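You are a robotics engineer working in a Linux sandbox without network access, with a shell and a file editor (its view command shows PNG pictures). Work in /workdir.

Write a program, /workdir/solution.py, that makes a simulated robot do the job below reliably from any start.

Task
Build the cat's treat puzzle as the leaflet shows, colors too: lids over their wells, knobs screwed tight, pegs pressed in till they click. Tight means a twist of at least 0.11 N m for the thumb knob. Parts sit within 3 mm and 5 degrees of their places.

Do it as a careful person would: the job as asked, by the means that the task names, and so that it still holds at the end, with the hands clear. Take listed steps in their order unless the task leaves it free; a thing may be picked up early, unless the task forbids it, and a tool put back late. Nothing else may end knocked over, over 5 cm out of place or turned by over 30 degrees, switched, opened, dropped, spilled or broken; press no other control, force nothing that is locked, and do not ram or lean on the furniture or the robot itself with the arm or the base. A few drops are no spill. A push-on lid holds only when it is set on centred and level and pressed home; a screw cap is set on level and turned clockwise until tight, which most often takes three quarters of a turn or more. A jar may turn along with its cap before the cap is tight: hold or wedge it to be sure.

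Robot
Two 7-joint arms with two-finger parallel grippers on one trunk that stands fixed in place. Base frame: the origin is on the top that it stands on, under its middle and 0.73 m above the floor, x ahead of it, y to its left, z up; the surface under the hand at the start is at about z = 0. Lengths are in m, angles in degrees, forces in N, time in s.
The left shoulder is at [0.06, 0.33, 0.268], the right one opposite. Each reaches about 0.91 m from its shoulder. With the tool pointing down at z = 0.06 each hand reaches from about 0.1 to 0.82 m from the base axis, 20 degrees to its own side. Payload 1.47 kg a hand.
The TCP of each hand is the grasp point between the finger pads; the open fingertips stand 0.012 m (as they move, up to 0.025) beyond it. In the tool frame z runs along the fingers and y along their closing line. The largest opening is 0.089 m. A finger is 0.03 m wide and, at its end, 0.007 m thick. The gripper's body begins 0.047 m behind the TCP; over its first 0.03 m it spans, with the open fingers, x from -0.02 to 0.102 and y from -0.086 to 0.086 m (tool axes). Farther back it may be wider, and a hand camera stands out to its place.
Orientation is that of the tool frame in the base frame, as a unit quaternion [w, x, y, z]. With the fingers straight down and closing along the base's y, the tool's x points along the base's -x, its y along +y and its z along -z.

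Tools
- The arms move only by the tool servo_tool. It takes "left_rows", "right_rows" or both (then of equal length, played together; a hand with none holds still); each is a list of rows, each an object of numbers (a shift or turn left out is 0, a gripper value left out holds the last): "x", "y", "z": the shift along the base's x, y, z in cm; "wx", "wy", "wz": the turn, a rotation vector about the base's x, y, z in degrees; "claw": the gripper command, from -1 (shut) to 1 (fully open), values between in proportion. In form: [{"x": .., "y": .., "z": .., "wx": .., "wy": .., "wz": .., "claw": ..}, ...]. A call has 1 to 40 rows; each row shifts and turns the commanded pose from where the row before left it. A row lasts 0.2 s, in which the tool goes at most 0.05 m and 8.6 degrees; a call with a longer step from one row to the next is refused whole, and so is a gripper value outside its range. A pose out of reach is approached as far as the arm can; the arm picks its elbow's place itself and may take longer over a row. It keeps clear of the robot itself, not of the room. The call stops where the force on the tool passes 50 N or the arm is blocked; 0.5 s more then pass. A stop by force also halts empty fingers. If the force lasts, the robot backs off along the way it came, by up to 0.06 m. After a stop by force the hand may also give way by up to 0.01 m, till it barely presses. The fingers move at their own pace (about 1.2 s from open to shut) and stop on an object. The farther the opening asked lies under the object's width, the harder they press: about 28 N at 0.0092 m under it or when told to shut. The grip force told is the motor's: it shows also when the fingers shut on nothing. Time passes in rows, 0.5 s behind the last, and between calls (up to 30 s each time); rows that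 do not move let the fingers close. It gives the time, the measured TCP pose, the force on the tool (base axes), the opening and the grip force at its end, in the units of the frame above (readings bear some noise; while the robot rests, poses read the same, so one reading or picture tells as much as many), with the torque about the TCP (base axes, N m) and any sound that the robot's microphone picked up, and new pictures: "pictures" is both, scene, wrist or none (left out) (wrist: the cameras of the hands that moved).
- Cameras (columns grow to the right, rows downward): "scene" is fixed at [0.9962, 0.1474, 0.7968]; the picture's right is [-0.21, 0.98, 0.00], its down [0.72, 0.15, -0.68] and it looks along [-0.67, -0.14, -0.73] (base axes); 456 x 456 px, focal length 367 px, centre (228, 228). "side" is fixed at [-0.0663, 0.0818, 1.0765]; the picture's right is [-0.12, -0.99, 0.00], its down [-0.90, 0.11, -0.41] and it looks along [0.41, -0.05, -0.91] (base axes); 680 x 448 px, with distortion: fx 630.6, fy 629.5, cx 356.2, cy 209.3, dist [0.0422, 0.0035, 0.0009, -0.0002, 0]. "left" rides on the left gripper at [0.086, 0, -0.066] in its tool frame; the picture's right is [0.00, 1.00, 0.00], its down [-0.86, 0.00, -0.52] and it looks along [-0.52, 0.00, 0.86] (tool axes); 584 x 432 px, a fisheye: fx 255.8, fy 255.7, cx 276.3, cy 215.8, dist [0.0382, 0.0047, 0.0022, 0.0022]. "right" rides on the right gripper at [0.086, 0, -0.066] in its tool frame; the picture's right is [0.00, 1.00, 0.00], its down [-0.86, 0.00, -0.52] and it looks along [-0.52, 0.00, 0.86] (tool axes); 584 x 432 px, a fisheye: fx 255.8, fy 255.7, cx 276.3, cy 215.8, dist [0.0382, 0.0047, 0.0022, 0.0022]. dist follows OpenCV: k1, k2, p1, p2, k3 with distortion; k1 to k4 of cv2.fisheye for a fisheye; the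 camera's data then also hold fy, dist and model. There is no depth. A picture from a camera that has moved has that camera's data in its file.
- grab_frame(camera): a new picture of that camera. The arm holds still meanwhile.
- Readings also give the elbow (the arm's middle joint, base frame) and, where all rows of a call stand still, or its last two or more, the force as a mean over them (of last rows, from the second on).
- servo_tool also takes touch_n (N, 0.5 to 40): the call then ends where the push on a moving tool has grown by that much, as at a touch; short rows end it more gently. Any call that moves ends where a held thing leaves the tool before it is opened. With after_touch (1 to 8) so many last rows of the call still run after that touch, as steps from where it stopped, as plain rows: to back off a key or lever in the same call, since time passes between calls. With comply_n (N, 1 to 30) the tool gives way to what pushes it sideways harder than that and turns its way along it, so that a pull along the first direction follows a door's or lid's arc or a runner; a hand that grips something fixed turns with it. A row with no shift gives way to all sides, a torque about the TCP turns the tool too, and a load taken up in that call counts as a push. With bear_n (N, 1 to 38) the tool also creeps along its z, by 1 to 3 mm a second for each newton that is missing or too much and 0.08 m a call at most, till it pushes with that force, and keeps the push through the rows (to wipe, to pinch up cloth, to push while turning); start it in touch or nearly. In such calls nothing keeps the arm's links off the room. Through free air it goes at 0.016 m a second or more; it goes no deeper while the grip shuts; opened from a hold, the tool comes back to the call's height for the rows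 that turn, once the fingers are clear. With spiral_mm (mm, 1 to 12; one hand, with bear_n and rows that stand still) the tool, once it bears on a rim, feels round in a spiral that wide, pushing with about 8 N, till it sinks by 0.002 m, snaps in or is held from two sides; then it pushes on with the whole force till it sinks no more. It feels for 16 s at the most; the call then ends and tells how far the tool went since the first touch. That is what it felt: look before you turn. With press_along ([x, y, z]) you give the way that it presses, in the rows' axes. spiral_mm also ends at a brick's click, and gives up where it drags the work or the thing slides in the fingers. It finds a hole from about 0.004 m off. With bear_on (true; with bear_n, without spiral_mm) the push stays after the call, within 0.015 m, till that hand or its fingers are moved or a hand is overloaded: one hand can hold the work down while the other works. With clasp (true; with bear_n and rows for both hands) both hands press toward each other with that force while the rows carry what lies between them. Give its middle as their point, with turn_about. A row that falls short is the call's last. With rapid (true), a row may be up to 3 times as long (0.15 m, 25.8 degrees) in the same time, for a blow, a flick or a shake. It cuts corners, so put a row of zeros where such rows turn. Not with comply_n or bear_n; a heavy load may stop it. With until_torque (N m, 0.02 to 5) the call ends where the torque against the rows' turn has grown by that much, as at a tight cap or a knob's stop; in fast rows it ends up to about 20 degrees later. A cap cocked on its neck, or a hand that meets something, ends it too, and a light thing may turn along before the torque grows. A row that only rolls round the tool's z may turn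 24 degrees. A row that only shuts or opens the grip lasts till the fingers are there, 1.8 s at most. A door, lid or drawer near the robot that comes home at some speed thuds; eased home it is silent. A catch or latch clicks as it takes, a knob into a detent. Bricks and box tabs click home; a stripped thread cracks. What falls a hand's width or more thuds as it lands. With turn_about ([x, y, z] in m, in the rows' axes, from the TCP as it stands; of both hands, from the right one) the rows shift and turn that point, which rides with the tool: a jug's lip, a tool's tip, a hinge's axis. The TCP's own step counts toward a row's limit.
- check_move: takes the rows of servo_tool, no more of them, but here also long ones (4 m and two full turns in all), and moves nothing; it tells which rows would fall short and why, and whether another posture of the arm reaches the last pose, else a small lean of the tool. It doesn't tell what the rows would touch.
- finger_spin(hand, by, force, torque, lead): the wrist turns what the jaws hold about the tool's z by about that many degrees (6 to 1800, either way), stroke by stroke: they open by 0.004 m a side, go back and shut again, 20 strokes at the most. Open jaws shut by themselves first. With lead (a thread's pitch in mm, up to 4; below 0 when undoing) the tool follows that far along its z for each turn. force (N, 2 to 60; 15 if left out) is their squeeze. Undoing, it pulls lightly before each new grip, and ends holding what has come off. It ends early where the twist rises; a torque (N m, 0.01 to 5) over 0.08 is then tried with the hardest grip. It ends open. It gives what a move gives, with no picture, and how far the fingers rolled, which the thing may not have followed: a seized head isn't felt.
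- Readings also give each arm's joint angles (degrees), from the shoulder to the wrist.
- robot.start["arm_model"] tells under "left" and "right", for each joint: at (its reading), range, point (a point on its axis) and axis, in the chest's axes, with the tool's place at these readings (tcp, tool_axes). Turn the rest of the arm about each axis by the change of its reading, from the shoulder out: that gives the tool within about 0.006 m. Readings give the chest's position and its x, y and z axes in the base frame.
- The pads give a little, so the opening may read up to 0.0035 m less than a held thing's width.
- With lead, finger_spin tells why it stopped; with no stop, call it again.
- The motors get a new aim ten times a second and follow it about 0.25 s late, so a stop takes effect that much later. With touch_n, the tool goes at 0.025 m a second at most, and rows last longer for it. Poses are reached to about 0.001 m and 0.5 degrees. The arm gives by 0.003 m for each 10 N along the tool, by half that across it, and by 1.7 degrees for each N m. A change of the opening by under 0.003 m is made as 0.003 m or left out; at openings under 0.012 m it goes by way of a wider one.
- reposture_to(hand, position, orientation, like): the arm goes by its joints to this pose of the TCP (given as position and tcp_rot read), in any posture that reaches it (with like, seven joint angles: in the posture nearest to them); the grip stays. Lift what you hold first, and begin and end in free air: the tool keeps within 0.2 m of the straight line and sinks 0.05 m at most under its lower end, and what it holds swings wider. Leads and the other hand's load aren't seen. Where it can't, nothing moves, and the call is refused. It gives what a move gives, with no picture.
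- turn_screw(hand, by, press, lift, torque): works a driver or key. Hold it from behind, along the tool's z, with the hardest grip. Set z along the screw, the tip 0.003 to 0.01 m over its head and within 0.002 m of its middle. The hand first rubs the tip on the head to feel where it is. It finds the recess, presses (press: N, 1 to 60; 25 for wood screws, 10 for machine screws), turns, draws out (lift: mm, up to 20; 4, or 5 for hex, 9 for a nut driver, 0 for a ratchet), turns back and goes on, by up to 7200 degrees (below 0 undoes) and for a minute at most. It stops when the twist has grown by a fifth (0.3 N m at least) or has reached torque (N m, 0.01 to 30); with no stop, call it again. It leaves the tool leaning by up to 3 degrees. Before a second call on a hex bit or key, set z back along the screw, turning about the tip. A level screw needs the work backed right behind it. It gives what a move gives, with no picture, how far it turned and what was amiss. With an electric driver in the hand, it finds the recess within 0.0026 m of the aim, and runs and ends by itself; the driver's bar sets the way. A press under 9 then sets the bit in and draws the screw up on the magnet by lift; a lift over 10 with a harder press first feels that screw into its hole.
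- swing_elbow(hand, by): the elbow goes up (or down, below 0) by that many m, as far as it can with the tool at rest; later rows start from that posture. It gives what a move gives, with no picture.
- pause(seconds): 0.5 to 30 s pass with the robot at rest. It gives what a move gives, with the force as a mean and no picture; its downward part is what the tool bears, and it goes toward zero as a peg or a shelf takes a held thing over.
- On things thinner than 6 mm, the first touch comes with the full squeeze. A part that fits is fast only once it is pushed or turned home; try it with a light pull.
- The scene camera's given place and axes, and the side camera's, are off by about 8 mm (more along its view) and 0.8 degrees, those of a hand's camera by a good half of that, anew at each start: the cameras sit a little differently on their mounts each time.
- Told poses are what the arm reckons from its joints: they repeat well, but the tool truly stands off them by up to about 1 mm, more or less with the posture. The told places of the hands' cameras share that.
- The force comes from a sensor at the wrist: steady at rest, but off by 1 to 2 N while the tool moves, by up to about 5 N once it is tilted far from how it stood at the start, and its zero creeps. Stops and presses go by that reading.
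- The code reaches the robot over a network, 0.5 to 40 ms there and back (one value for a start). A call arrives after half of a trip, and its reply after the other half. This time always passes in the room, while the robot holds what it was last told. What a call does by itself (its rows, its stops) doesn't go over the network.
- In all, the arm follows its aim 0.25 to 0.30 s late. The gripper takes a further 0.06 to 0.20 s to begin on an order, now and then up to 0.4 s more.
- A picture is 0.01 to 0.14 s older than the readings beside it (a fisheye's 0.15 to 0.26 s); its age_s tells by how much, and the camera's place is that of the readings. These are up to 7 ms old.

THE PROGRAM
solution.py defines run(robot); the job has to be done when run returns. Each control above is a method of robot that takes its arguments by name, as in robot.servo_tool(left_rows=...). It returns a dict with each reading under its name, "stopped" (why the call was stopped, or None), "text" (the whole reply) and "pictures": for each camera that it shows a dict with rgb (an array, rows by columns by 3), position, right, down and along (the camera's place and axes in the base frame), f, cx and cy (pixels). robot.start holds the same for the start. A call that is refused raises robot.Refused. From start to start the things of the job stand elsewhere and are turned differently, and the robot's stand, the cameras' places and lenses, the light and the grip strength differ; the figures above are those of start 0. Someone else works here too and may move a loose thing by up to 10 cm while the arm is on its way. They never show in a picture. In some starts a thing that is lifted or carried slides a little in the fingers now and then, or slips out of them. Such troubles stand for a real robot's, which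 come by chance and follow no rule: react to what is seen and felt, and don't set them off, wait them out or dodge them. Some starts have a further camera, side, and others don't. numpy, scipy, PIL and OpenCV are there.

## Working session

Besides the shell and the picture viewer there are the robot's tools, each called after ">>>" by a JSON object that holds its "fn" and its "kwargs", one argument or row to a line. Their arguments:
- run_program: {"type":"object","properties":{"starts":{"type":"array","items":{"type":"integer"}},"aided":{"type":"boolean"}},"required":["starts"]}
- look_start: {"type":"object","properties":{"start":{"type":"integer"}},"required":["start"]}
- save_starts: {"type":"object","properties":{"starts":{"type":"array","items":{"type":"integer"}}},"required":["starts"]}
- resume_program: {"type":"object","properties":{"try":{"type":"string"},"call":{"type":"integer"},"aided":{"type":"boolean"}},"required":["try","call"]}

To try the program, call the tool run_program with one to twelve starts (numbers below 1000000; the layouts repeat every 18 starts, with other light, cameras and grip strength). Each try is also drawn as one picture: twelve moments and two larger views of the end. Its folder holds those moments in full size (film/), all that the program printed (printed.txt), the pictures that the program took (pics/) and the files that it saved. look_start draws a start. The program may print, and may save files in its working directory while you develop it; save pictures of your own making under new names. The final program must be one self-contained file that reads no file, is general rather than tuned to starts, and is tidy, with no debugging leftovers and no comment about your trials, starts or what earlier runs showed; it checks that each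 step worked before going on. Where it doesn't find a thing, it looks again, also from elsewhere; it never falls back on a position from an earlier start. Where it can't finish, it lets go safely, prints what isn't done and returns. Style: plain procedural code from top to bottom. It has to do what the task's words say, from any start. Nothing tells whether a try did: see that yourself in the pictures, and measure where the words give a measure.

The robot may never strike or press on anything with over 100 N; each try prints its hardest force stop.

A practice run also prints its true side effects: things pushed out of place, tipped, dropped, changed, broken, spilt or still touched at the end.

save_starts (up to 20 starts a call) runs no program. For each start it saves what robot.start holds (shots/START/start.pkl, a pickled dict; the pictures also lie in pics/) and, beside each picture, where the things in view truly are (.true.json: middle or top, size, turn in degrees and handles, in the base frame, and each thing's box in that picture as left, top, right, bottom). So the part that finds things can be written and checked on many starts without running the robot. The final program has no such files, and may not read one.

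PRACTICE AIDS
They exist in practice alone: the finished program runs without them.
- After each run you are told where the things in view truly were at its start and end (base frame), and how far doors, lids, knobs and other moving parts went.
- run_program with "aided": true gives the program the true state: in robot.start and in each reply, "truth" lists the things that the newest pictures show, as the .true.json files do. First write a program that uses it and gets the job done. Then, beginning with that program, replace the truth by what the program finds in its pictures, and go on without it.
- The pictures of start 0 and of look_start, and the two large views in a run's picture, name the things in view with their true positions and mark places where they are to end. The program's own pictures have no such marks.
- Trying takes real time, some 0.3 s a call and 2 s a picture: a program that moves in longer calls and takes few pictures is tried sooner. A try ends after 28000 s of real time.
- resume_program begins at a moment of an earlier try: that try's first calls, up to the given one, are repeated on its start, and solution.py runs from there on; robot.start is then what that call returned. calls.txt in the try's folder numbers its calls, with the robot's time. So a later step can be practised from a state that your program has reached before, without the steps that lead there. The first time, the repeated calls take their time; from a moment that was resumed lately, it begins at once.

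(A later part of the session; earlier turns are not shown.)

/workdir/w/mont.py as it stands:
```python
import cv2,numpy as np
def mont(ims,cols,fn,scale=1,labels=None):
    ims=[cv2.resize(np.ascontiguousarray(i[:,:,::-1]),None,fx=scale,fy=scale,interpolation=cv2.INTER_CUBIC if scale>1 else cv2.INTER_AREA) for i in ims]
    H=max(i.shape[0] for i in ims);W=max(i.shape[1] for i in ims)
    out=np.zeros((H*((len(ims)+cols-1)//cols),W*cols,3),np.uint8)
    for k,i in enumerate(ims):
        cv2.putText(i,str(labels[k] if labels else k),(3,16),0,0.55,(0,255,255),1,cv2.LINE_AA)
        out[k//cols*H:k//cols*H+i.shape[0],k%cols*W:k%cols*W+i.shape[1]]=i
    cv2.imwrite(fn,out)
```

```bash
cd /workdir/w; cat src/45_find.py src/60_grasp.py
```

```text
# ---------------------------------------------------------------- finding the parts

def floor_under(point):
    """The height of the table, the mat or the base under the point."""
    tops = [(body[0][0][2] + body[1][2], body) for body in ground()]
    return max(top for top, body in tops if distance_to(body, np.array([[*point[:2], top - 0.001]]))[0] < 0)


def leans_at(point):
    """The tilts that a part may have here: none, or outward over an edge of the mat nearby."""
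    local = placed(inverse(state["board"]), point)[:2]
    leans = [np.eye(3)]
    for k in np.flatnonzero(np.abs(np.abs(local) - MAT_HALF) < 0.03):
        leans.append(turn(15 * np.sign(local[k]) * np.cross(UP, state["board"][1][:, k])))
    return leans


def paint_own(mask, view, part, value=1):
    for colour, points in KINDS[part["kind"]]["pieces"]:
        if colour is None:
            paint_hull(mask, view, placed(part["pose"], points), value)


def overlap(view, part, mask, usable):
    """How well the pieces in the part's own colour cover a mask, where the picture is usable."""
    drawn = np.zeros(mask.shape, np.uint8)
    paint_own(drawn, view, part)
    x, y, width, height = cv2.boundingRect(drawn)
    window = np.s_[max(y - 5, 0):y + height + 5, max(x - 5, 0):x + width + 5]
    drawn, mask = (drawn[window] > 0) & usable[window], mask[window] > 0
    return (drawn & mask).sum() / ((drawn | mask).sum() + 20)


def guesses_at(view, pixel, kind, colour, rest, yaws):
    """The ways in which such a part could rest with the middle of its colour at this pixel."""
    shape = KINDS[kind]
    own = np.vstack([points for tint, points in shape["pieces"] if tint is None])
    centre = (own.min(0) + own.max(0)) / 2
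    height = (rest @ centre)[2] - (shape["outline"] @ rest.T)[:, 2].min()
    spot = points_at_height(view, pixel, state["board"][0][2] + height)
    for k, lean in enumerate(leans_at(spot)):
        floor = state["board"][0][2] - 0.002 if k else floor_under(spot)
        for yaw in yaws:
            rotation = lean @ turn(0, 0, yaw) @ rest
            position = points_at_height(view, pixel, floor + height) - rotation @ centre
            yield {"kind": kind, "colour": colour, "pose": (position, rotation), "twins": loose_parts(kind, colour)}


def varied(guesses, count):
    """The first few guesses whose orientations differ clearly."""
    chosen = []
    for guess in guesses:
        if len(chosen) < count and all(np.trace(guess["pose"][1].T @ other["pose"][1]) < 2.94 for other in chosen):
            chosen.append(guess)
    return chosen


def in_work_area(point):
    x, y, _ = placed(inverse(state["board"]), point)
    return -MAT_HALF[0] - 0.09 < x < MAT_HALF[0] + 0.19 and -MAT_HALF[1] - 0.2 < y < MAT_HALF[1] + 0.09


def merit(part):
    return part["score"] + 0.3 * part["cover"]


def candidates_in(view, kind, colour, fallen):
    """Unknown parts of this kind and colour that the picture shows; fallen ones may lie in any way."""
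    shape, usable = KINDS[kind], open_pixels(view)
    mask = ((tints_of(view)[colour] > 0.5) & usable).astype(np.uint8)
    mask = cv2.morphologyEx(cv2.morphologyEx(mask, cv2.MORPH_OPEN, np.ones((2, 2))), cv2.MORPH_CLOSE, np.ones((3, 3)))
    for part in state["parts"]:
        if not part.get("doubted"):
            paint_own(mask, view, part, 0)
    mask = cv2.morphologyEx(mask, cv2.MORPH_OPEN, np.ones((3, 3)))
    _, labels, stats, centres = cv2.connectedComponentsWithStats(mask)
    standing = fixtures()[2:4] + fixtures()[7:]
    found = []
    for k in 1 + np.argsort(-stats[1:, cv2.CC_STAT_AREA])[:25]:
        spot = points_at_height(view, centres[k], state["board"][0][2] + shape["height"] / 3)
        distance = np.linalg.norm(spot - view["pose"][0])
        size = stats[k, cv2.CC_STAT_AREA] * (distance / view["f"]) ** 2 / shape["area"]
        if not (0.15 < size < 4 and distance < 0.5 and in_work_area(spot) and in_sight(view, spot[None], standing)[0]):
            continue
        blob = np.argwhere(labels == k)[:, ::-1].astype(float)
        spread = np.linalg.svd(blob - centres[k], full_matrices=False)
        lengthwise = spread[2][0] * spread[1][0] / np.sqrt(len(blob))
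        seeds = [centres[k]] + ([centres[k] + lengthwise, centres[k] - lengthwise] if size > 1.3 else [])
        fits = []
        for rest in shape["rests"][:None if fallen else 1]:
            guesses = [guess for seed in seeds for guess in guesses_at(view, seed, kind, colour, *rest)]
            for guess in guesses:
                guess["cover"] = overlap(view, guess, mask, usable)
            guesses = sorted((guess for guess in guesses if guess["cover"] > 0.2), key=lambda guess: -guess["cover"])
            fits += [fitted(guess, [view], (8, 4, 2), (0.02, 0.02, 0.002, 4, 4, 30))
                     for guess in varied(guesses, 12 if kind == "drum" else 6)]
        for fit in fits:
            fit["cover"] = overlap(view, fit, mask, usable)
        found += sorted(fits, key=merit)[-1:]
    return [part for part in found if part["cover"] > 0.3 and part["score"] > 0.2]


def loose_parts(kind, colour):
    return [part for part in state["parts"] if (part["kind"], part["colour"]) == (kind, colour) and "seat" not in part]


def forget(part):
    state["parts"] = [other for other in state["parts"] if other is not part]


def apart(first, second):
    return np.linalg.norm(middle_of(first) - middle_of(second))


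def missing(kind, colour):
    sure = [part for part in state["parts"] if (part["kind"], part["colour"]) == (kind, colour)
            and not part.get("doubted")]
    return KINDS[kind]["colours"].count(colour) - len(sure)


def take_stock(views, fallen=False):
    """Looks for all missing parts in the pictures, and enters those that fit in all that show them."""
    for kind, colour in dict.fromkeys((kind, colour) for kind in KINDS for colour in KINDS[kind]["colours"]):
        if missing(kind, colour) <= 0:
            continue
        seen, fits = [], []
        for part in sorted((part for view in views for part in candidates_in(view, kind, colour, fallen)),
                           key=merit, reverse=True):
            if len(seen) < 8 and sum(apart(part, other) < 0.015 for other in seen) < 2:
                seen.append(part)
                showing = sorted((view for view in views if share_seen(view, part) > 0.5),
                                 key=lambda view: np.linalg.norm(view["pose"][0] - middle_of(part)))
                fits += [best_fit(part, showing[:3])] if showing else []
        for fit in sorted(fits, key=merit, reverse=True):
            taken = any(apart(fit, part) < 0.015 for part in state["parts"] if not part.get("doubted"))
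            if missing(kind, colour) > 0 and fit["score"] > LEAST_SCORE and not taken:
                doubted = [part for part in loose_parts(kind, colour) if part.get("doubted")]
                if doubted:
                    forget(min(doubted, key=lambda part: apart(part, fit)))
                state["parts"].append({key: fit[key] for key in ("kind", "colour", "pose", "score")})


def notice(view, but=None):
    """Checks the loose parts near the camera against a new picture, and looks for those that have gone."""
    for part in state["parts"]:
        at_rest = "seat" not in part and not any(part is other for other in (but, *state["held"].values()))
        if at_rest and np.linalg.norm(middle_of(part) - view["pose"][0]) < 0.3 and share_seen(view, part) > 0.7:
            part["doubted"] = fitted(part, [view], (4, 2), (0.002, 0.002, 0.001, 3, 3, 5))["score"] < 0.6 * LEAST_SCORE
    take_stock([view], fallen=True)


def look_at(hand, target, distance, **options):
    """A picture of the target from a handy viewpoint, or None."""
    for farther, pitches in ((0.0, options.pop("pitches", (-20, 0, 15))), (0.06, (-35, -10, 25)), (0.14, (-35, 0, 25))):
        for pose in viewpoints(hand, target, distance + farther, pitches=pitches, **options)[:3]:
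            if travel(hand, pose):
                return shoot(hand)
    return None


def tour(hand):
    """Pictures of the hand's end of the board."""
    spots = [(-0.12, 0.22), (-0.06, 0.40), (0.13, 0.38), (0.10, 0.20)]
    views = [look_at(hand, placed(state["board"], (x, SIDE[hand] * y, 0)), 0.27, pitches=(-25,)) for x, y in spots]
    return [view for view in views if view is not None]


def survey():
    """Calibrates both cameras and finds the board and the parts; tells whether that worked."""
    views = []
    for hand in HANDS:
        park(OTHER[hand])
        calibration = calibrate(hand)
        if calibration is None:
            return False
        pose, pictures = calibration
        if hand == HANDS[0]:
            state["base"], state["board"] = pose, shifted(pose, -UP * BASE_THICKNESS)
        else:
            state["offset"][hand] = state["base"][0] - pose[0]
            if not find_board(hand):
                return False
        views += [dict(view, pose=shifted(view["pose"], state["offset"][hand])) for view in pictures[::2]] + tour(hand)
    take_stock(views)
    state["surveyed"] = True
    return True


# ---------------------------------------------------------------- choosing a grasp
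# A grasp is the tool's pose in the part's frame. It serves to "build" the part in, to "pass" it to
# the other hand, or only to "move" it to where a better one is possible.

def grasp_at(rotation, tip, width, use, cost):
    return {"pose": (tip - rotation[:, 2] * fingertip(width), rotation), "width": width, "use": use, "cost": cost}


def grasps_from_above(shape):
    for yaws, tip, width, cost in shape["holds"]:
        for yaw in yaws:
            for higher in (0.0, 0.002, 0.004):
                yield grasp_at(pointing(yaw), tip + higher * UP, width, "build", cost + 100 * higher)
            for pitch, aside in ((20, 0), (-20, 0), (35, 0), (-35, 0), (0, 0.011), (0, -0.011)):
                rotation = pointing(yaw, pitch)
                higher = 0.015 * abs(np.sin(np.radians(pitch)))
                yield grasp_at(rotation, tip + higher * UP + aside * rotation[:, 0], width, "move",
                               cost + 1.5 + abs(pitch) / 100)


def grasps_when_lying(shape, down):
    """Grasps across the part and from end to end; down is the vertical in the part's frame."""
    length, width = shape["height"], shape["width"]
    is_round = shape["solids"][0][2]
    yaw = heading(down) if is_round else 90 * np.round(heading(down) / 90)
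    for roll, end in itertools.product((0, 15, -15, 30, -30) if is_round else (0,), (1, -1)):
        inward = turn(0, 0, yaw + roll)[:, 0]
        across = np.array([-end * UP, np.cross(inward, -end * UP), inward]).T
        lengthwise = np.array([np.cross(end * UP, inward), end * UP, inward]).T
        for reach in (0.007, 0.005, 0.003):
            cost = abs(roll) / 60 + 80 * (0.007 - reach)
            for k, waist in enumerate(shape["waists"]):
                yield grasp_at(across, waist * UP + reach * inward, width, "pass", cost + 0.1 * k + 0.1 * (end < 0))
            for share, pitch in itertools.product((0.15, 0.4, 0.65, 0.9), (0, 20, -20)):
                tip = share * length * UP + (reach - 0.005 * bool(pitch)) * inward
                yield grasp_at(across @ turn(0, pitch, 0), tip, width, "move", cost + 1.5 + abs(share - 0.5))
            for aside in (0, 0.006, -0.006, 0.011, -0.011) if length < 0.07 else ():
                tip = length / 2 * UP + reach * inward + aside * lengthwise[:, 0]
                yield grasp_at(lengthwise, tip, length, "move", cost + 1.5 + 20 * abs(aside))


def grasps_of(part):
    shape, down = KINDS[part["kind"]], -part["pose"][1][2]
    return sorted(grasps_from_above(shape) if down[2] < -0.7 else grasps_when_lying(shape, down),
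                  key=lambda grasp: grasp["cost"])


def room_to_grasp(tool, width, gap, floors, bodies):
    """The least room that the hand has on its way in and while its fingers shut."""
    opened = placed(tool, hand_points(min(width + 2 * gap, FULL_OPENING)))
    shut = placed(tool, hand_points(width))
    room = min(clearance(shut, floors, 0.01) + FLOOR_CREDIT, clearance(shut, bodies, 0.01))
    for back in (0.0, 0.02, 0.04, STAND_OFF):
        if room > 0:
            points = opened - back * tool[1][:, 2]
            room = min(room, clearance(points, floors, 0.01) + FLOOR_CREDIT, clearance(points, bodies, 0.01))
    return room


def best_grasp(hand, part, step, near_to=None):
    """The best grasp that is clear and in reach, with its opening and its whole cost, or None."""
    floors, bodies = ground(), surroundings(hand, part)[3:]
    own = solids_of(part)
    best = None
    for grasp in grasps_of(part):
        if best is not None and grasp["cost"] > best["cost"]:
            break
        tool = chained(part["pose"], grasp["pose"])
        if tool[1][2, 2] > -0.7 or near_to is not None and np.trace(tool[1].T @ near_to[1]) < 2.7:
            continue
        for gap in (0.006, 0.003):
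            opening = min(grasp["width"] + 2 * gap, FULL_OPENING)
            room = room_to_grasp(tool, grasp["width"], gap, floors, bodies)
            if clearance(placed(tool, hand_points(opening)), own, 0.002) < 0.002:
                continue
            cost = grasp["cost"] + 200 * max(0.0, 0.006 - room) + 80 * (0.006 - gap)
            if room < LEAST_ROOM or best is not None and cost > best["cost"]:
                continue
            posture = min(posture_room(hand, tool), posture_room(hand, backed(tool, STAND_OFF)))
            cost += effort(hand, tool) / 600 + 0.03 * max(0.0, 15 - posture)
            if posture < 4 or best is not None and cost > best["cost"]:
                continue
            if grasp["use"] == "build" and len(KINDS[part["kind"]]["turns"]) < 3:
                if not seatings(hand, dict(part, grip=inverse(grasp["pose"])), step, opening):
                    continue
            best = dict(grasp, opening=opening, cost=cost, room=room)
    return best


def seatings(hand, part, step, opening):
    """The turns of the part in its seat at which the hand is clear and in reach, the best first."""
    bodies = surroundings(hand, part)[3:]
    options = []
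    for yaw in KINDS[part["kind"]]["turns"]:
        seat = chained(step["seat"], (np.zeros(3), turn(0, 0, yaw)))
        tool = chained(chained(state["base"], seat), inverse(part["grip"]))
        room = clearance(placed(tool, hand_points(min(opening, FULL_OPENING))), bodies, 0.012)
        posture = posture_room(hand, tool)
        if room > 0.003 and posture > 6:
            options.append((effort(hand, tool) / 300 + 100 * (0.012 - room) + 0.02 * max(0.0, 30 - posture), seat))
    return [seat for _, seat in sorted(options, key=lambda option: option[0])]


# ---------------------------------------------------------------- picking up and putting down

def follow(hand):
    """Keeps the held part's pose up with its hand's."""
    part = state["held"][hand]
    part["pose"] = chained(tool_pose(hand), part["grip"])
    return part


def holding(hand):
    """Whether the hand still holds its part. One that has slipped out counts as missing, last seen there."""
    if hand in state["held"] and opening_of(hand) < follow(hand)["width"] - 0.006:
        part = state["held"].pop(hand)
        state["last seen"] = middle_of(part)
        forget(part)
    return hand in state["held"]


def let_go(hand, gap=0.004):
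    """Opens the fingers and draws the hand back."""
    part = follow(hand)
    del state["held"][hand]
    set_opening(hand, part["width"] + 2 * gap)
    move(hand, backed(tool_pose(hand), STAND_OFF), step=0.015)


def close_on(hand, part, grasp):
    """Goes in along the fingers, by touch, and shuts them; tells whether the part is between them."""
    tool = chained(part["pose"], grasp["pose"])
    away = (tool[0] - tool_pose(hand)[0]) @ tool[1][:, 2]
    settle(hand, backed(tool, away))
    if move(hand, tool, step=0.005, touch_n=TOUCH):
        move(hand, backed(tool_pose(hand), 0.001))
    if near(hand, tool, 0.0045, 3):
        set_opening(hand, 0)
        if -0.005 < opening_of(hand) - grasp["width"] < 0.004:
            part.update(grip=chained(inverse(tool_pose(hand)), part["pose"]), width=grasp["width"])
            part["grip"][0][1] = inverse(grasp["pose"])[0][1]
            state["held"][hand] = part
            return True
        set_opening(hand, grasp["opening"])
    move(hand, backed(tool_pose(hand), STAND_OFF), step=0.015)
    return False


def confirmed(part, views):
    """Measures the part anew; if it is not there, it is doubted and looked for in the last picture."""
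    fit = best_fit(part, views)
    there = min(fit["scores"]) > 0.7 * LEAST_SCORE and fit["score"] > LEAST_SCORE
    if there:
        part["pose"] = fit["pose"]
    notice(views[-1], but=part)
    part["doubted"] = not there
    if not there:
        state["last seen"] = middle_of(part)
        take_stock(views[-1:], fallen=True)
    return there


def pick(hand, part, step, grasp):
    """Measures the part from two sides and takes it; gives the grasp that holds it, or None."""
    tool = backed(chained(part["pose"], grasp["pose"]), STAND_OFF)
    first = look_at(hand, middle_of(part), 0.15 + KINDS[part["kind"]]["height"] / 2, ignored=[part], apart_from=tool)
    if first is None or not confirmed(part, [first]):
        return None
    grasp = best_grasp(hand, part, step)
    if grasp is None:
        return None
    tool = backed(chained(part["pose"], grasp["pose"]), STAND_OFF)
    if not travel(hand, tool, grasp["opening"]) or not confirmed(part, [first, shoot(hand)]):
        return None
    grasp = best_grasp(hand, part, step, near_to=tool)
    if grasp is None:
        return None
    if abs(grasp["opening"] - opening_of(hand)) > 0.002:
        set_opening(hand, grasp["opening"])
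    if not close_on(hand, part, grasp):
        return None
    move(hand, shifted(tool_pose(hand), 0.025 * UP), step=0.008)
    return grasp if holding(hand) else None


def levelled(pose, kind):
    """The rotation nearest to the pose's at which the part stands or lies level."""
    axis = pose[1][:, 2]
    goal = np.sign(axis[2]) * UP if abs(axis[2]) > 0.7 else unit(axis * [1, 1, 0])
    return turn(np.degrees(np.arcsin(np.linalg.norm(np.cross(axis, goal)))) * unit(np.cross(axis, goal))) @ pose[1]


def free_places(hand):
    """Poses of the hand at which its part rests on a free stretch of the mat, the nearest first."""
    part = follow(hand)
    shape, rotation = KINDS[part["kind"]], levelled(part["pose"], part["kind"])
    points, bodies = hand_points(min(part["width"] + 0.008, FULL_OPENING)), surroundings(hand)[2:]
    places = []
    for x, y, yaw in itertools.product(np.arange(-0.10, 0.05, 0.02), np.arange(-0.34, 0.35, 0.02), (0, 45, -45, 90, -90)):
        lying = turn(0, 0, yaw) @ rotation
        spot = placed(state["board"], (x, y, 0))
        pose = (spot - lying @ shape["middle"] * [1, 1, 0] - UP * (shape["outline"] @ lying.T)[:, 2].min(), lying)
        free = clearance(placed(pose, shape["outline"]), bodies, 0.05)
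        if free > 0.02:
            places.append((np.linalg.norm(spot - middle_of(part)) + abs(yaw) / 900 - 10 * free - 0.4 * x,
                           chained(pose, inverse(part["grip"]))))
    for _, tool in sorted(places, key=lambda place: place[0]):
        if clearance(placed(tool, points), bodies, 0.01) >= 0.01 and posture_room(hand, tool) > 10:
            yield tool


def put_down(hand):
    """Sets the held part on a free stretch of the mat, by touch."""
    for tool in itertools.islice(free_places(hand), 3):
        arrived = travel(hand, shifted(tool, 0.015 * UP))
        if not holding(hand):
            return
        if arrived:
            break
    move(hand, shifted(tool_pose(hand), -0.2 * UP), step=0.004, touch_n=TOUCH)
    if holding(hand):
        let_go(hand)


# ---------------------------------------------------------------- from hand to hand

def measure_grip(hand, view):
    """Measures how the part sits between the fingers; tells whether the picture shows it clearly."""
    part, tool = follow(hand), view["hands"][hand][0]
    best = None
    for slide, swing in ((0, 0), (0.005, 0), (0, 15), (0, -15), (0.010, 0), (0.005, 30), (0.005, -30)):
        grip = chained((np.array([0, 0, slide]), turn(0, swing, 0)), part["grip"])
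        fit = fitted(dict(part, pose=chained(tool, grip), twins=[part]), [view], (8, 4, 3, 2),
                     (0.004, 0.0005, 0.002, 1.5, 10, 10), tool[1])
        best = fit if best is None or fit["score"] > best["score"] else best
        if best["score"] > 0.5:
            break
    if best["score"] > LEAST_SCORE:
        part.update(pose=best["pose"], grip=chained(inverse(tool), best["pose"]))
    return best["score"] > LEAST_SCORE


def taking_grasp(part):
    """The grasp from above, with the camera on the side away from the hand that holds the part."""
    yaws, tip, width, _ = KINDS[part["kind"]]["holds"][0]
    away = part["grip"][1][2]
    yaw = heading(-away) if len(yaws) > 4 else min(yaws, key=lambda yaw: -pointing(yaw)[:, 0] @ away)
    return dict(grasp_at(pointing(yaw), np.array(tip), width, "build", 0), opening=width + 0.014)


def meetings(giver, grasp):
    """Poses of the giving hand at which both hands meet in a V, low over the mat, the best first."""
    taker, part = OTHER[giver], follow(giver)
    holds = {giver: inverse(part["grip"]), taker: grasp["pose"]}
    first, second = (holds[hand][1][:, 2] for hand in (giver, taker))
    up, over = -unit(first + second), unit(first - second)
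    bodies = ground() + obstacles()
    for z, y, x, yaw in itertools.product(np.arange(0.07, 0.21, 0.02), (0.30, 0.26, 0.34, 0.22), (0.02, -0.02, -0.06),
                                          (0, 20, -20)):
        toward = turn(0, 0, yaw) @ state["board"][1][:, 1] * SIDE[taker]
        rotation = np.array([np.cross(toward, UP), toward, UP]).T @ np.array([np.cross(over, up), over, up])
        pose = (placed(state["board"], (x, SIDE[giver] * y, z)) - rotation @ KINDS[part["kind"]]["middle"], rotation)
        tools = [(hand, backed(chained(pose, holds[hand]), back)) for hand in HANDS for back in (0, STAND_OFF)]
        if (all(clearance(placed(tool, hand_points(grasp["opening"])), bodies, 0.015) >= 0.015 for _, tool in tools)
                and all(posture_room(hand, tool) > 10 for hand, tool in tools)):
            yield chained(pose, holds[giver])


def hand_over(giver):
    """Passes the held part to the other hand, head first; tells whether that one has it."""
    taker, part = OTHER[giver], state["held"][giver]
    grasp = taking_grasp(part)
    for tool in itertools.islice(meetings(giver, grasp), 3):
        arrived = travel(giver, tool)
        if not holding(giver):
            return False
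        own = shoot(giver)
        if not (arrived and measure_grip(giver, own)):
            continue
        grasp = taking_grasp(part)
        if travel(taker, backed(chained(part["pose"], grasp["pose"]), STAND_OFF), grasp["opening"]):
            fit = fitted(part, [shoot(taker)], slack=(0.003, 0.003, 0.003, 2, 2, 2))
            if holding(giver) and fit["score"] > LEAST_SCORE:
                grip = part["grip"]
                part["pose"] = fit["pose"]
                if close_on(taker, part, grasp):
                    del state["held"][giver]
                    set_opening(giver, part["width"] + 0.016)
                    move(giver, backed(tool_pose(giver), STAND_OFF), step=0.015)
                    park(giver)
                    return holding(taker)
                part["grip"] = grip
        park(taker)
    return False
```

```bash
cd /workdir/w; cat src/50_leaflet.py src/70_build.py dev_log.py lib.py
```

```text
# ---------------------------------------------------------------- the leaflet

def plan_colours(view, leaflet):
    """Red and blue against green at each cup well and peg hole of the leaflet's plan, or None."""
    cell = 0.0005
    heights, sideways = np.meshgrid(np.arange(-0.02, 0.15, cell), np.arange(-0.22, 0.02, cell), indexing="ij")
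    pixels = pixels_of(view, placed(leaflet, np.stack([0 * heights, sideways, heights], -1)))
    flat = np.log(cv2.GaussianBlur(sampled(view["rgb"], pixels), (0, 0), 1.5) + 5)
    half = np.round(BASE[0] * PLAN_SCALE / cell).astype(int)
    pattern = np.pad(np.ones(2 * half, np.float32), 8)
    matches = cv2.matchTemplate(np.abs(flat[..., 0] - flat[..., 2]).clip(0, 0.6), pattern, cv2.TM_CCOEFF_NORMED)
    if matches.max() < 0.6:
        return None
    middle = np.array(np.unravel_index(matches.argmax(), matches.shape)) + half + 8
    spots = np.round(middle + np.array(CUP_WELLS + PEG_HOLES) * PLAN_SCALE / cell).astype(int)
    shades = flat[spots[:, 0], spots[:, 1]]
    return shades[:, [0, 2]] - shades[:, [1]]


def read_leaflet(hand):
    """The colour for each cup well and the kind for each peg hole, or None."""
    leaflet = chained(state["board"], (LEAFLET_FOOT, turn(0, LEAFLET_LEAN, 0)))
    poses = [pose for distance in (0.20, 0.24, 0.28)
             for pose in viewpoints(hand, placed(leaflet, PLAN_MIDDLE), distance, pitches=(0, 15))
             if pose[1] @ CAMERA_AXIS @ leaflet[1][:, 0] > 0.6]
    for pose in poses[:6]:
        colours = plan_colours(shoot(hand), leaflet) if travel(hand, pose) else None
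        if colours is not None:
            cups, pegs = colours[:3], colours[3:, 0]
            order = np.argsort(pegs)
            blue, red, yellow = np.argmin(cups[:, 0]), np.argmax(cups[:, 0]), np.argmin(cups[:, 1])
            if len({blue, red, yellow}) == 3 and pegs[order[2]] - pegs[order[1]] > 0.2:
                return ([{blue: "blue", red: "red", yellow: "yellow"}[k] for k in range(3)],
                        ["tall peg" if k in order[:2] else "short peg" for k in range(4)])
    return None


def steps_for(cup_colours, peg_kinds):
    """The leaflet's steps: which part, its seat on the base, and how far over the seat it begins to engage."""
    def step(kind, xy, z, engage, colour=None):
        return {"kind": kind, "colour": colour or KINDS[kind]["colours"][0], "engage": engage,
                "seat": (np.array([*xy, z]), turn(0, 0, 90))}

    axle_seat = FORK_FLOOR - SOCKET_DEPTH + AXLE_RADIUS - AXLE_HEIGHT
    return ([step("lid", xy, 0, STUD_HEIGHT) for xy in LID_WELLS]
            + [step("knob", xy, KINDS["lid"]["height"], STUD_HEIGHT - KINDS["lid"]["height"]) for xy in STUDS]
            + [step("cup", xy, -WELL_DEPTH, WELL_DEPTH, colour) for xy, colour in zip(CUP_WELLS, cup_colours)]
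            + [step(kind, xy, -TENON, TENON) for kind in ("short peg", "tall peg")
               for xy, wanted in zip(PEG_HOLES, peg_kinds) if wanted == kind]
            + [step("post", xy, -SOCKET_DEPTH, SOCKET_DEPTH) for xy in SOCKETS]
            + [step("drum", np.mean(SOCKETS, axis=0), axle_seat, KINDS["post"]["height"] - FORK_FLOOR)])


# ---------------------------------------------------------------- building

def measure_base(view):
    """Measures the base's pose anew, and with it that of all that is built in; tells whether it was seen."""
    usable = open_pixels(view, parts=state["parts"])
    stiffness = np.array([30, 30, 1e3, 3e3, 3e3, 30])
    pose, edges = fit_rims(view, state["base"], rims_of(BASE), usable, (6, 4, 3, 2), stiffness)
    if len(edges[0]) < LEAST_EDGES:
        return False
    state["base"] = pose
    for part in state["parts"]:
        if "seat" in part:
            part["pose"] = chained(pose, part["seat"])
    return True


def height_over(hand, goal):
    return tool_pose(hand)[0][2] - goal[0][2]


def line_up(hand, step):
    """Holds the part just over its seat, by the camera; gives the tool's pose for the part in its seat, or None."""
    part = follow(hand)
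    for seat in seatings(hand, part, step, part["width"] + 0.008)[:2]:
        for _ in range(3):
            goal = chained(chained(state["base"], seat), inverse(part["grip"]))
            hover = shifted(goal, (step["engage"] + HOVER) * UP)
            arrived = near(hand, hover) or travel(hand, hover)
            if not holding(hand):
                return None
            view = shoot(hand)
            if not (arrived and measure_grip(hand, view) and measure_base(view)):
                break
            goal = chained(chained(state["base"], seat), inverse(part["grip"]))
            if near(hand, shifted(goal, (step["engage"] + HOVER) * UP), 0.005, 5):
                settle(hand, shifted(goal, (step["engage"] + 0.003) * UP))
                return goal
    return None


def lower_in(hand, goal, force):
    """Lowers the part into its seat by touch, feeling round for the way in where it meets a rim."""
    move(hand, shifted(tool_pose(hand), -(height_over(hand, goal) + 0.004) * UP), step=0.003, touch_n=TOUCH)
    if height_over(hand, goal) > 0.002 and holding(hand):
        play(hand, [{}] * 5, bear_n=force, spiral_mm=4, press_along=[0, 0, -1])


def set_in(hand, step):
    part = state["held"][hand]
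    goal = line_up(hand, step)
    if goal is None:
        return False
    lower_in(hand, goal, 30 if "peg" in part["kind"] else 10)
    if part["kind"] == "knob":
        command("finger_spin", hand=hand, by=1800, lead=1.25, torque=KNOB_TORQUE)
    let_go(hand)
    part["seat"] = step["seat"]
    view = shoot(hand)
    measure_base(view)
    fit = fitted(part, [view])
    return True


def search(kind, colour):
    """Looks for a missing part: round where a part was last seen, then all over the board."""
    for wide in (False, True):
        for hand in sorted(HANDS, key=lambda hand: -SIDE[hand] * state["last seen"][1])[:1 + wide]:
            park(OTHER[hand])
            views = tour(hand)
            take_stock(views, fallen=True)
            if any(not part.get("doubted") for part in loose_parts(kind, colour)):
                return


def easiest(step):
    """The part for this step that is easiest to take, with the hand and the grasp for it, or None."""
    options = []
    for part in loose_parts(step["kind"], step["colour"]):
        if not part.get("doubted"):
            sideways = placed(inverse(state["board"]), middle_of(part))[1]
            for hand in sorted(HANDS, key=lambda hand: -SIDE[hand] * sideways):
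                grasp = best_grasp(hand, part, step)
                if grasp is not None:
                    options.append((part, hand, grasp))
                    break
    return min(options, key=lambda option: option[2]["cost"], default=None)


def build(step):
    """Finds, takes and sets in the part for one step; tells whether it is in."""
    for _ in range(ATTEMPTS):
        choice = easiest(step)
        if choice is None:
            search(step["kind"], step["colour"])
            continue
        part, hand, grasp = choice
        park(OTHER[hand])
        grasp = pick(hand, part, step, grasp)
        if grasp is None:
            continue
        if grasp["use"] == "pass" and hand_over(hand):
            hand = OTHER[hand]
            grasp["use"] = "build"
        if grasp["use"] == "build" and set_in(hand, step):
            return True
        if holding(hand):
            put_down(hand)
    return False


def run(robot):
    begin(robot)
    if not (find_base([as_view(hand, robot.start["pictures"][hand]) for hand in HANDS]) and survey()):
        print("Nothing is done: the puzzle base was not found.")
        return
    plan = read_leaflet("right")
    for step in steps_for(*plan):
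        if not build(step):
            print("Not done:", step["kind"])
    for hand in HANDS:
        park(hand)

# ---- development logging
import pickle,time,traceback
np.set_printoptions(precision=4,suppress=True,linewidth=200)
LOG=open('log.txt','w');DEPTH=[0];NCALL=[0];VIEWS=[]
def L(*a):
    LOG.write(f"{NCALL[0]:4d} {state['reading']['time']:6.1f} "+'  '*DEPTH[0]+' '.join(str(x) for x in a)+'\n');LOG.flush()
def brief(x):
    if isinstance(x,dict):
        if 'rgb' in x: return f"view{x.get('n')}"
        if 'use' in x: return f"<{x['use']} w{x['width']} c{x['cost']:.2f} room{x.get('room',0)*1000:.1f} op{x.get('opening',0):.3f}>"
        if 'engage' in x: return f"<step {x['kind']} {x['colour']} {x['seat'][0]}>"
        if 'kind' in x: return f"<{x['colour']} {x['kind']} {middle_of(x)} tilt{tilt_of(x['pose'][1][:,2]):.1f} yaw{heading(x['pose'][1][:,0]):.1f}>"
    if isinstance(x,tuple) and len(x)==2 and getattr(x[1],'shape',0)==(3,3): return f"[{x[0]} tilt{180-tilt_of(x[1][:,2]):.1f} yaw{heading(-x[1][:,0]):.1f}]"
    if isinstance(x,(list,tuple)): return '('+','.join(brief(y) for y in x)+')'
    return str(x)
def logged(name,after=None):
    f=globals()[name]
    def g(*a,**k):
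        t=time.process_time();L('>',name,brief(a));DEPTH[0]+=1
        try: r=f(*a,**k)
        finally: DEPTH[0]-=1
        L('<',name,brief(r),f'cpu{time.process_time()-t:.1f}',after(*a) if after else '');return r
    globals()[name]=g
def brieflog(name,after):
    f=globals()[name]
    def g(*a,**k):
        r=f(*a,**k);s=after(r,*a,**k)
        if s: L(name,s)
        return r
    globals()[name]=g
_command=command
def command(name,**a):
    r=_command(name,**a);NCALL[0]+=1
    h=a.get('hand') or ('left' if 'left_rows' in a else 'right')
    extra=[l for l in r['text'].split('\n') if not l.startswith(('left_','right_','time','chest'))]
    o={k:v for k,v in a.items() if 'rows' not in k}
    if name not in('grab_frame','pause','check_move') and (o or r['stopped'] or len(extra)>1 or any('claw' in x and len(x)==1 for x in a.get(h+'_rows',[]))):
        L('*',name,h,o,tool_pose(h)[0],'F',reading(h,'contact_force'),'w',opening_of(h),' / '.join(extra)[:420].replace('the force on the tool changed by as much as was asked; the commanded pose now lies on the row\'s line, as far along as the tool got','TOUCH'))
    return r
_shoot=shoot
def shoot(hand):
    v=_shoot(hand);v['n']=len(VIEWS);VIEWS.append(0)
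    d={k:x for k,x in v.items() if k!='rgb'};d['rgb']=cv2.imencode('.png',v['rgb'])[1]
    pickle.dump((d,{k:x for k,x in state.items() if k not in('robot','reading')}),open(f"view{v['n']}.pkl",'wb'));L('shoot',hand,v['n']);return v
def gripinfo(h,*a):
    p=state['held'].get(h)
    if p is None: return ''
    return f"grip {p['grip'][0]*1000} axis {p['grip'][1][:,2]} x {p['grip'][1][:,0]}"
for n in('build','pick','hand_over','put_down','set_in','line_up','lower_in','search','read_leaflet','survey'): logged(n)
logged('close_on',gripinfo)
brieflog('measure_grip',lambda r,h,v:f"{r} {gripinfo(h)}")
brieflog('measure_base',lambda r,v:f"{r} {state['base'][0]} {turn_between(np.eye(3),state['base'][1]).round(2)}")
brieflog('best_grasp',lambda r,h,p,*a,**k:f"{h} {brief(p)} {brief(r)} "+(brief(chained(p['pose'],r['pose'])) if r else ''))
brieflog('confirmed',lambda r,p,v:f"{r} {brief(p)}")
brieflog('travel',lambda r,h,g,*a:'' if r else f"SHORT {h} {brief(g)} {brief(tool_pose(h))} {reading(h,'joint angles')}")
_fitted=fitted
def fitted(part,views,*a,**k):
    r=_fitted(part,views,*a,**k);c=sys._getframe(1).f_code.co_name
    if c in('measure_grip','hand_over','set_in','seated') or c=='<genexpr>' and sys._getframe(3).f_code.co_name=='confirmed':
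        L('fit',c,np.round(r['scores'],2),'moved',((middle_of(r)-middle_of(part))*1000).round(1),turn_between(part['pose'][1],r['pose'][1]).round(1))
    return r
import sys
_forget=forget
def forget(p): L('FORGET',brief(p));_forget(p)
_take_stock=take_stock
def take_stock(views,fallen=False):
    before=list(state['parts']);_take_stock(views,fallen)
    for p in state['parts']:
        if not any(p is q for q in before): L('FOUND',brief(p),round(p['score'],2))
        if p.get('doubted'): L('DOUBTED',brief(p))
_run=run
def run(robot):
    try: _run(robot)
    except Exception: L(traceback.format_exc());print(traceback.format_exc())
import glob,os,pickle,json,time,types
_d=os.path.dirname(os.path.abspath(__file__))
exec(''.join(open(f).read() for f in sorted(glob.glob(_d+'/src/*.py'))))
from mont import mont
np.set_printoptions(precision=4,suppress=True,linewidth=200)
def fake(s):
    st=pickle.load(open(f'{_d}/../shots/{s}/start.pkl','rb'))
    state.update(robot=types.SimpleNamespace(start=st),reading=st,mount={h:np.zeros(6) for h in HANDS},chest=(np.array(st['chest position']),np.array(st['chest axes']).T))
    begin(state['robot'])
    return st
def truth(s):
    T={}
    for f in sorted(glob.glob(f'{_d}/../shots/{s}/pics/*.true.json')):
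        for t in json.load(open(f))['things']: T[(t['name'],tuple(t['centre']))]=t
    return list(T.values())
def ortho(v,x0,x1,y0,y1,z,res,grid=None):
    X,Y=np.meshgrid(np.arange(x1,x0,-res),np.arange(y1,y0,-res),indexing='ij')
    uv=pixels_of(v,np.stack([X,Y,X*0+z],-1)).astype(np.float32)
    im=cv2.remap(v['rgb'],uv[...,0],uv[...,1],cv2.INTER_CUBIC)
    if grid:
        n=int(round(grid/res));im[::n,::4]=(255,0,0);im[::4,::n]=(255,0,0)
    return im
def old(d):
    h=d[1];q=Rotation.from_matrix(d[3][1]).as_quat()
    state['reading']={h+'_position':d[3][0],h+'_tcp_rot':[q[3],*q[:3]],h+'_width':d[4]}
    return as_view(h,d[2])
def draw(im,v,P,col=(0,255,0),sc=1,off=(0,0),line=False):
    uv=(pixels_of(v,P)-off+0.5)*sc-0.5
    if line: cv2.polylines(im,[np.round(uv*16).astype(np.int32)],True,col,1,cv2.LINE_AA,4)
    else:
        for u in uv: cv2.circle(im,tuple(int(a) for a in np.round(u*16)),12,col,-1,cv2.LINE_AA,4)
def tri(obs):
    A=np.zeros((3,3));b=np.zeros(3)
    for v,uv in obs:
        d=rays_of(v,np.array(uv,float));M=np.eye(3)-np.outer(d,d);A+=M;b+=M@v['pose'][0]
    return np.linalg.solve(A,b)
def crop(v,P,half=55,sc=3):
    u=np.round(pixels_of(v,np.array(P))).astype(int);im=cv2.copyMakeBorder(v['rgb'],200,200,200,200,0)[u[1]+200-half:u[1]+200+half,u[0]+200-half:u[0]+200+half]
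    return cv2.resize(im,None,fx=sc,fy=sc,interpolation=cv2.INTER_CUBIC),u-half
NAMES={'treat cup':'cup','swivel lid':'lid','forked post':'post','tipping drum':'drum','tall peg':'tall peg','short peg':'short peg','thumb knob':'knob'}
def true_pose(t):
    k=NAMES[t['name']];c=np.array(t['centre'])
    if 'peg' in k: R=turn(0,0,t['yaw'])@turn(t['tilt'],0,0)
    else: R=turn(0,0,t['yaw']+180*(k=='lid'))
    off=np.array([0.0165 if k=='lid' else 0,0,KINDS[k]['height']/2])
    return c-R@off,R

def outline(im,v,part,sc=1,off=(0,0),col=(0,255,0)):
    K=KINDS[part['kind']];p=part['pose']
    for c,P in K['pieces']:
        W=placed(p,P);h=cv2.convexHull(pixels_of(v,W).astype(np.float32),returnPoints=False)[:,0];W=W[h]
        W=np.vstack([np.linspace(a,b,5,endpoint=False) for a,b in zip(W,np.roll(W,-1,0))]);draw(im,v,W,col,sc,off,True)
    for c,r in K['holes']: draw(im,v,placed(p,ring(r)+c),(255,0,255),sc,off,True)
def shown(v,part,half=65,sc=2):
    im,off=crop(v,middle_of(part),half,sc);outline(im,v,part,sc,off);return im
def versus(part,T):
    c=middle_of(part);t=min([t for t in T if NAMES.get(t['name'])==part['kind']],key=lambda t:np.linalg.norm(c-t['centre']))
    R=part['pose'][1]
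    if 'peg' in part['kind']: dy=wrapped(heading(R[:,2])-t['yaw']-90,180);dt=abs(tilt_of(R[:,2])-90)-abs(t['tilt']-90)
    else: dy=0 if part['kind'] in('cup','knob') else wrapped(heading(R[:,0])-t['yaw']-180*(part['kind']=='lid'),360 if part['kind']=='lid' else 180);dt=tilt_of(R[:,2])-t['tilt']
    return f"{part['kind']:9s} {part['colour']:6s} at {np.array(t['centre'])} err {((c-t['centre'])*1000).round(1)} yaw {dy:.1f} tilt {dt:.1f} score {part.get('score',0):.2f} cover {part.get('cover',0):.2f}"
def load_survey(s):
    fake(s);V,st=pickle.load(open(f'{_d}/../runs/008_start{s}/survey.pkl','rb'));state.update(st);return V
```

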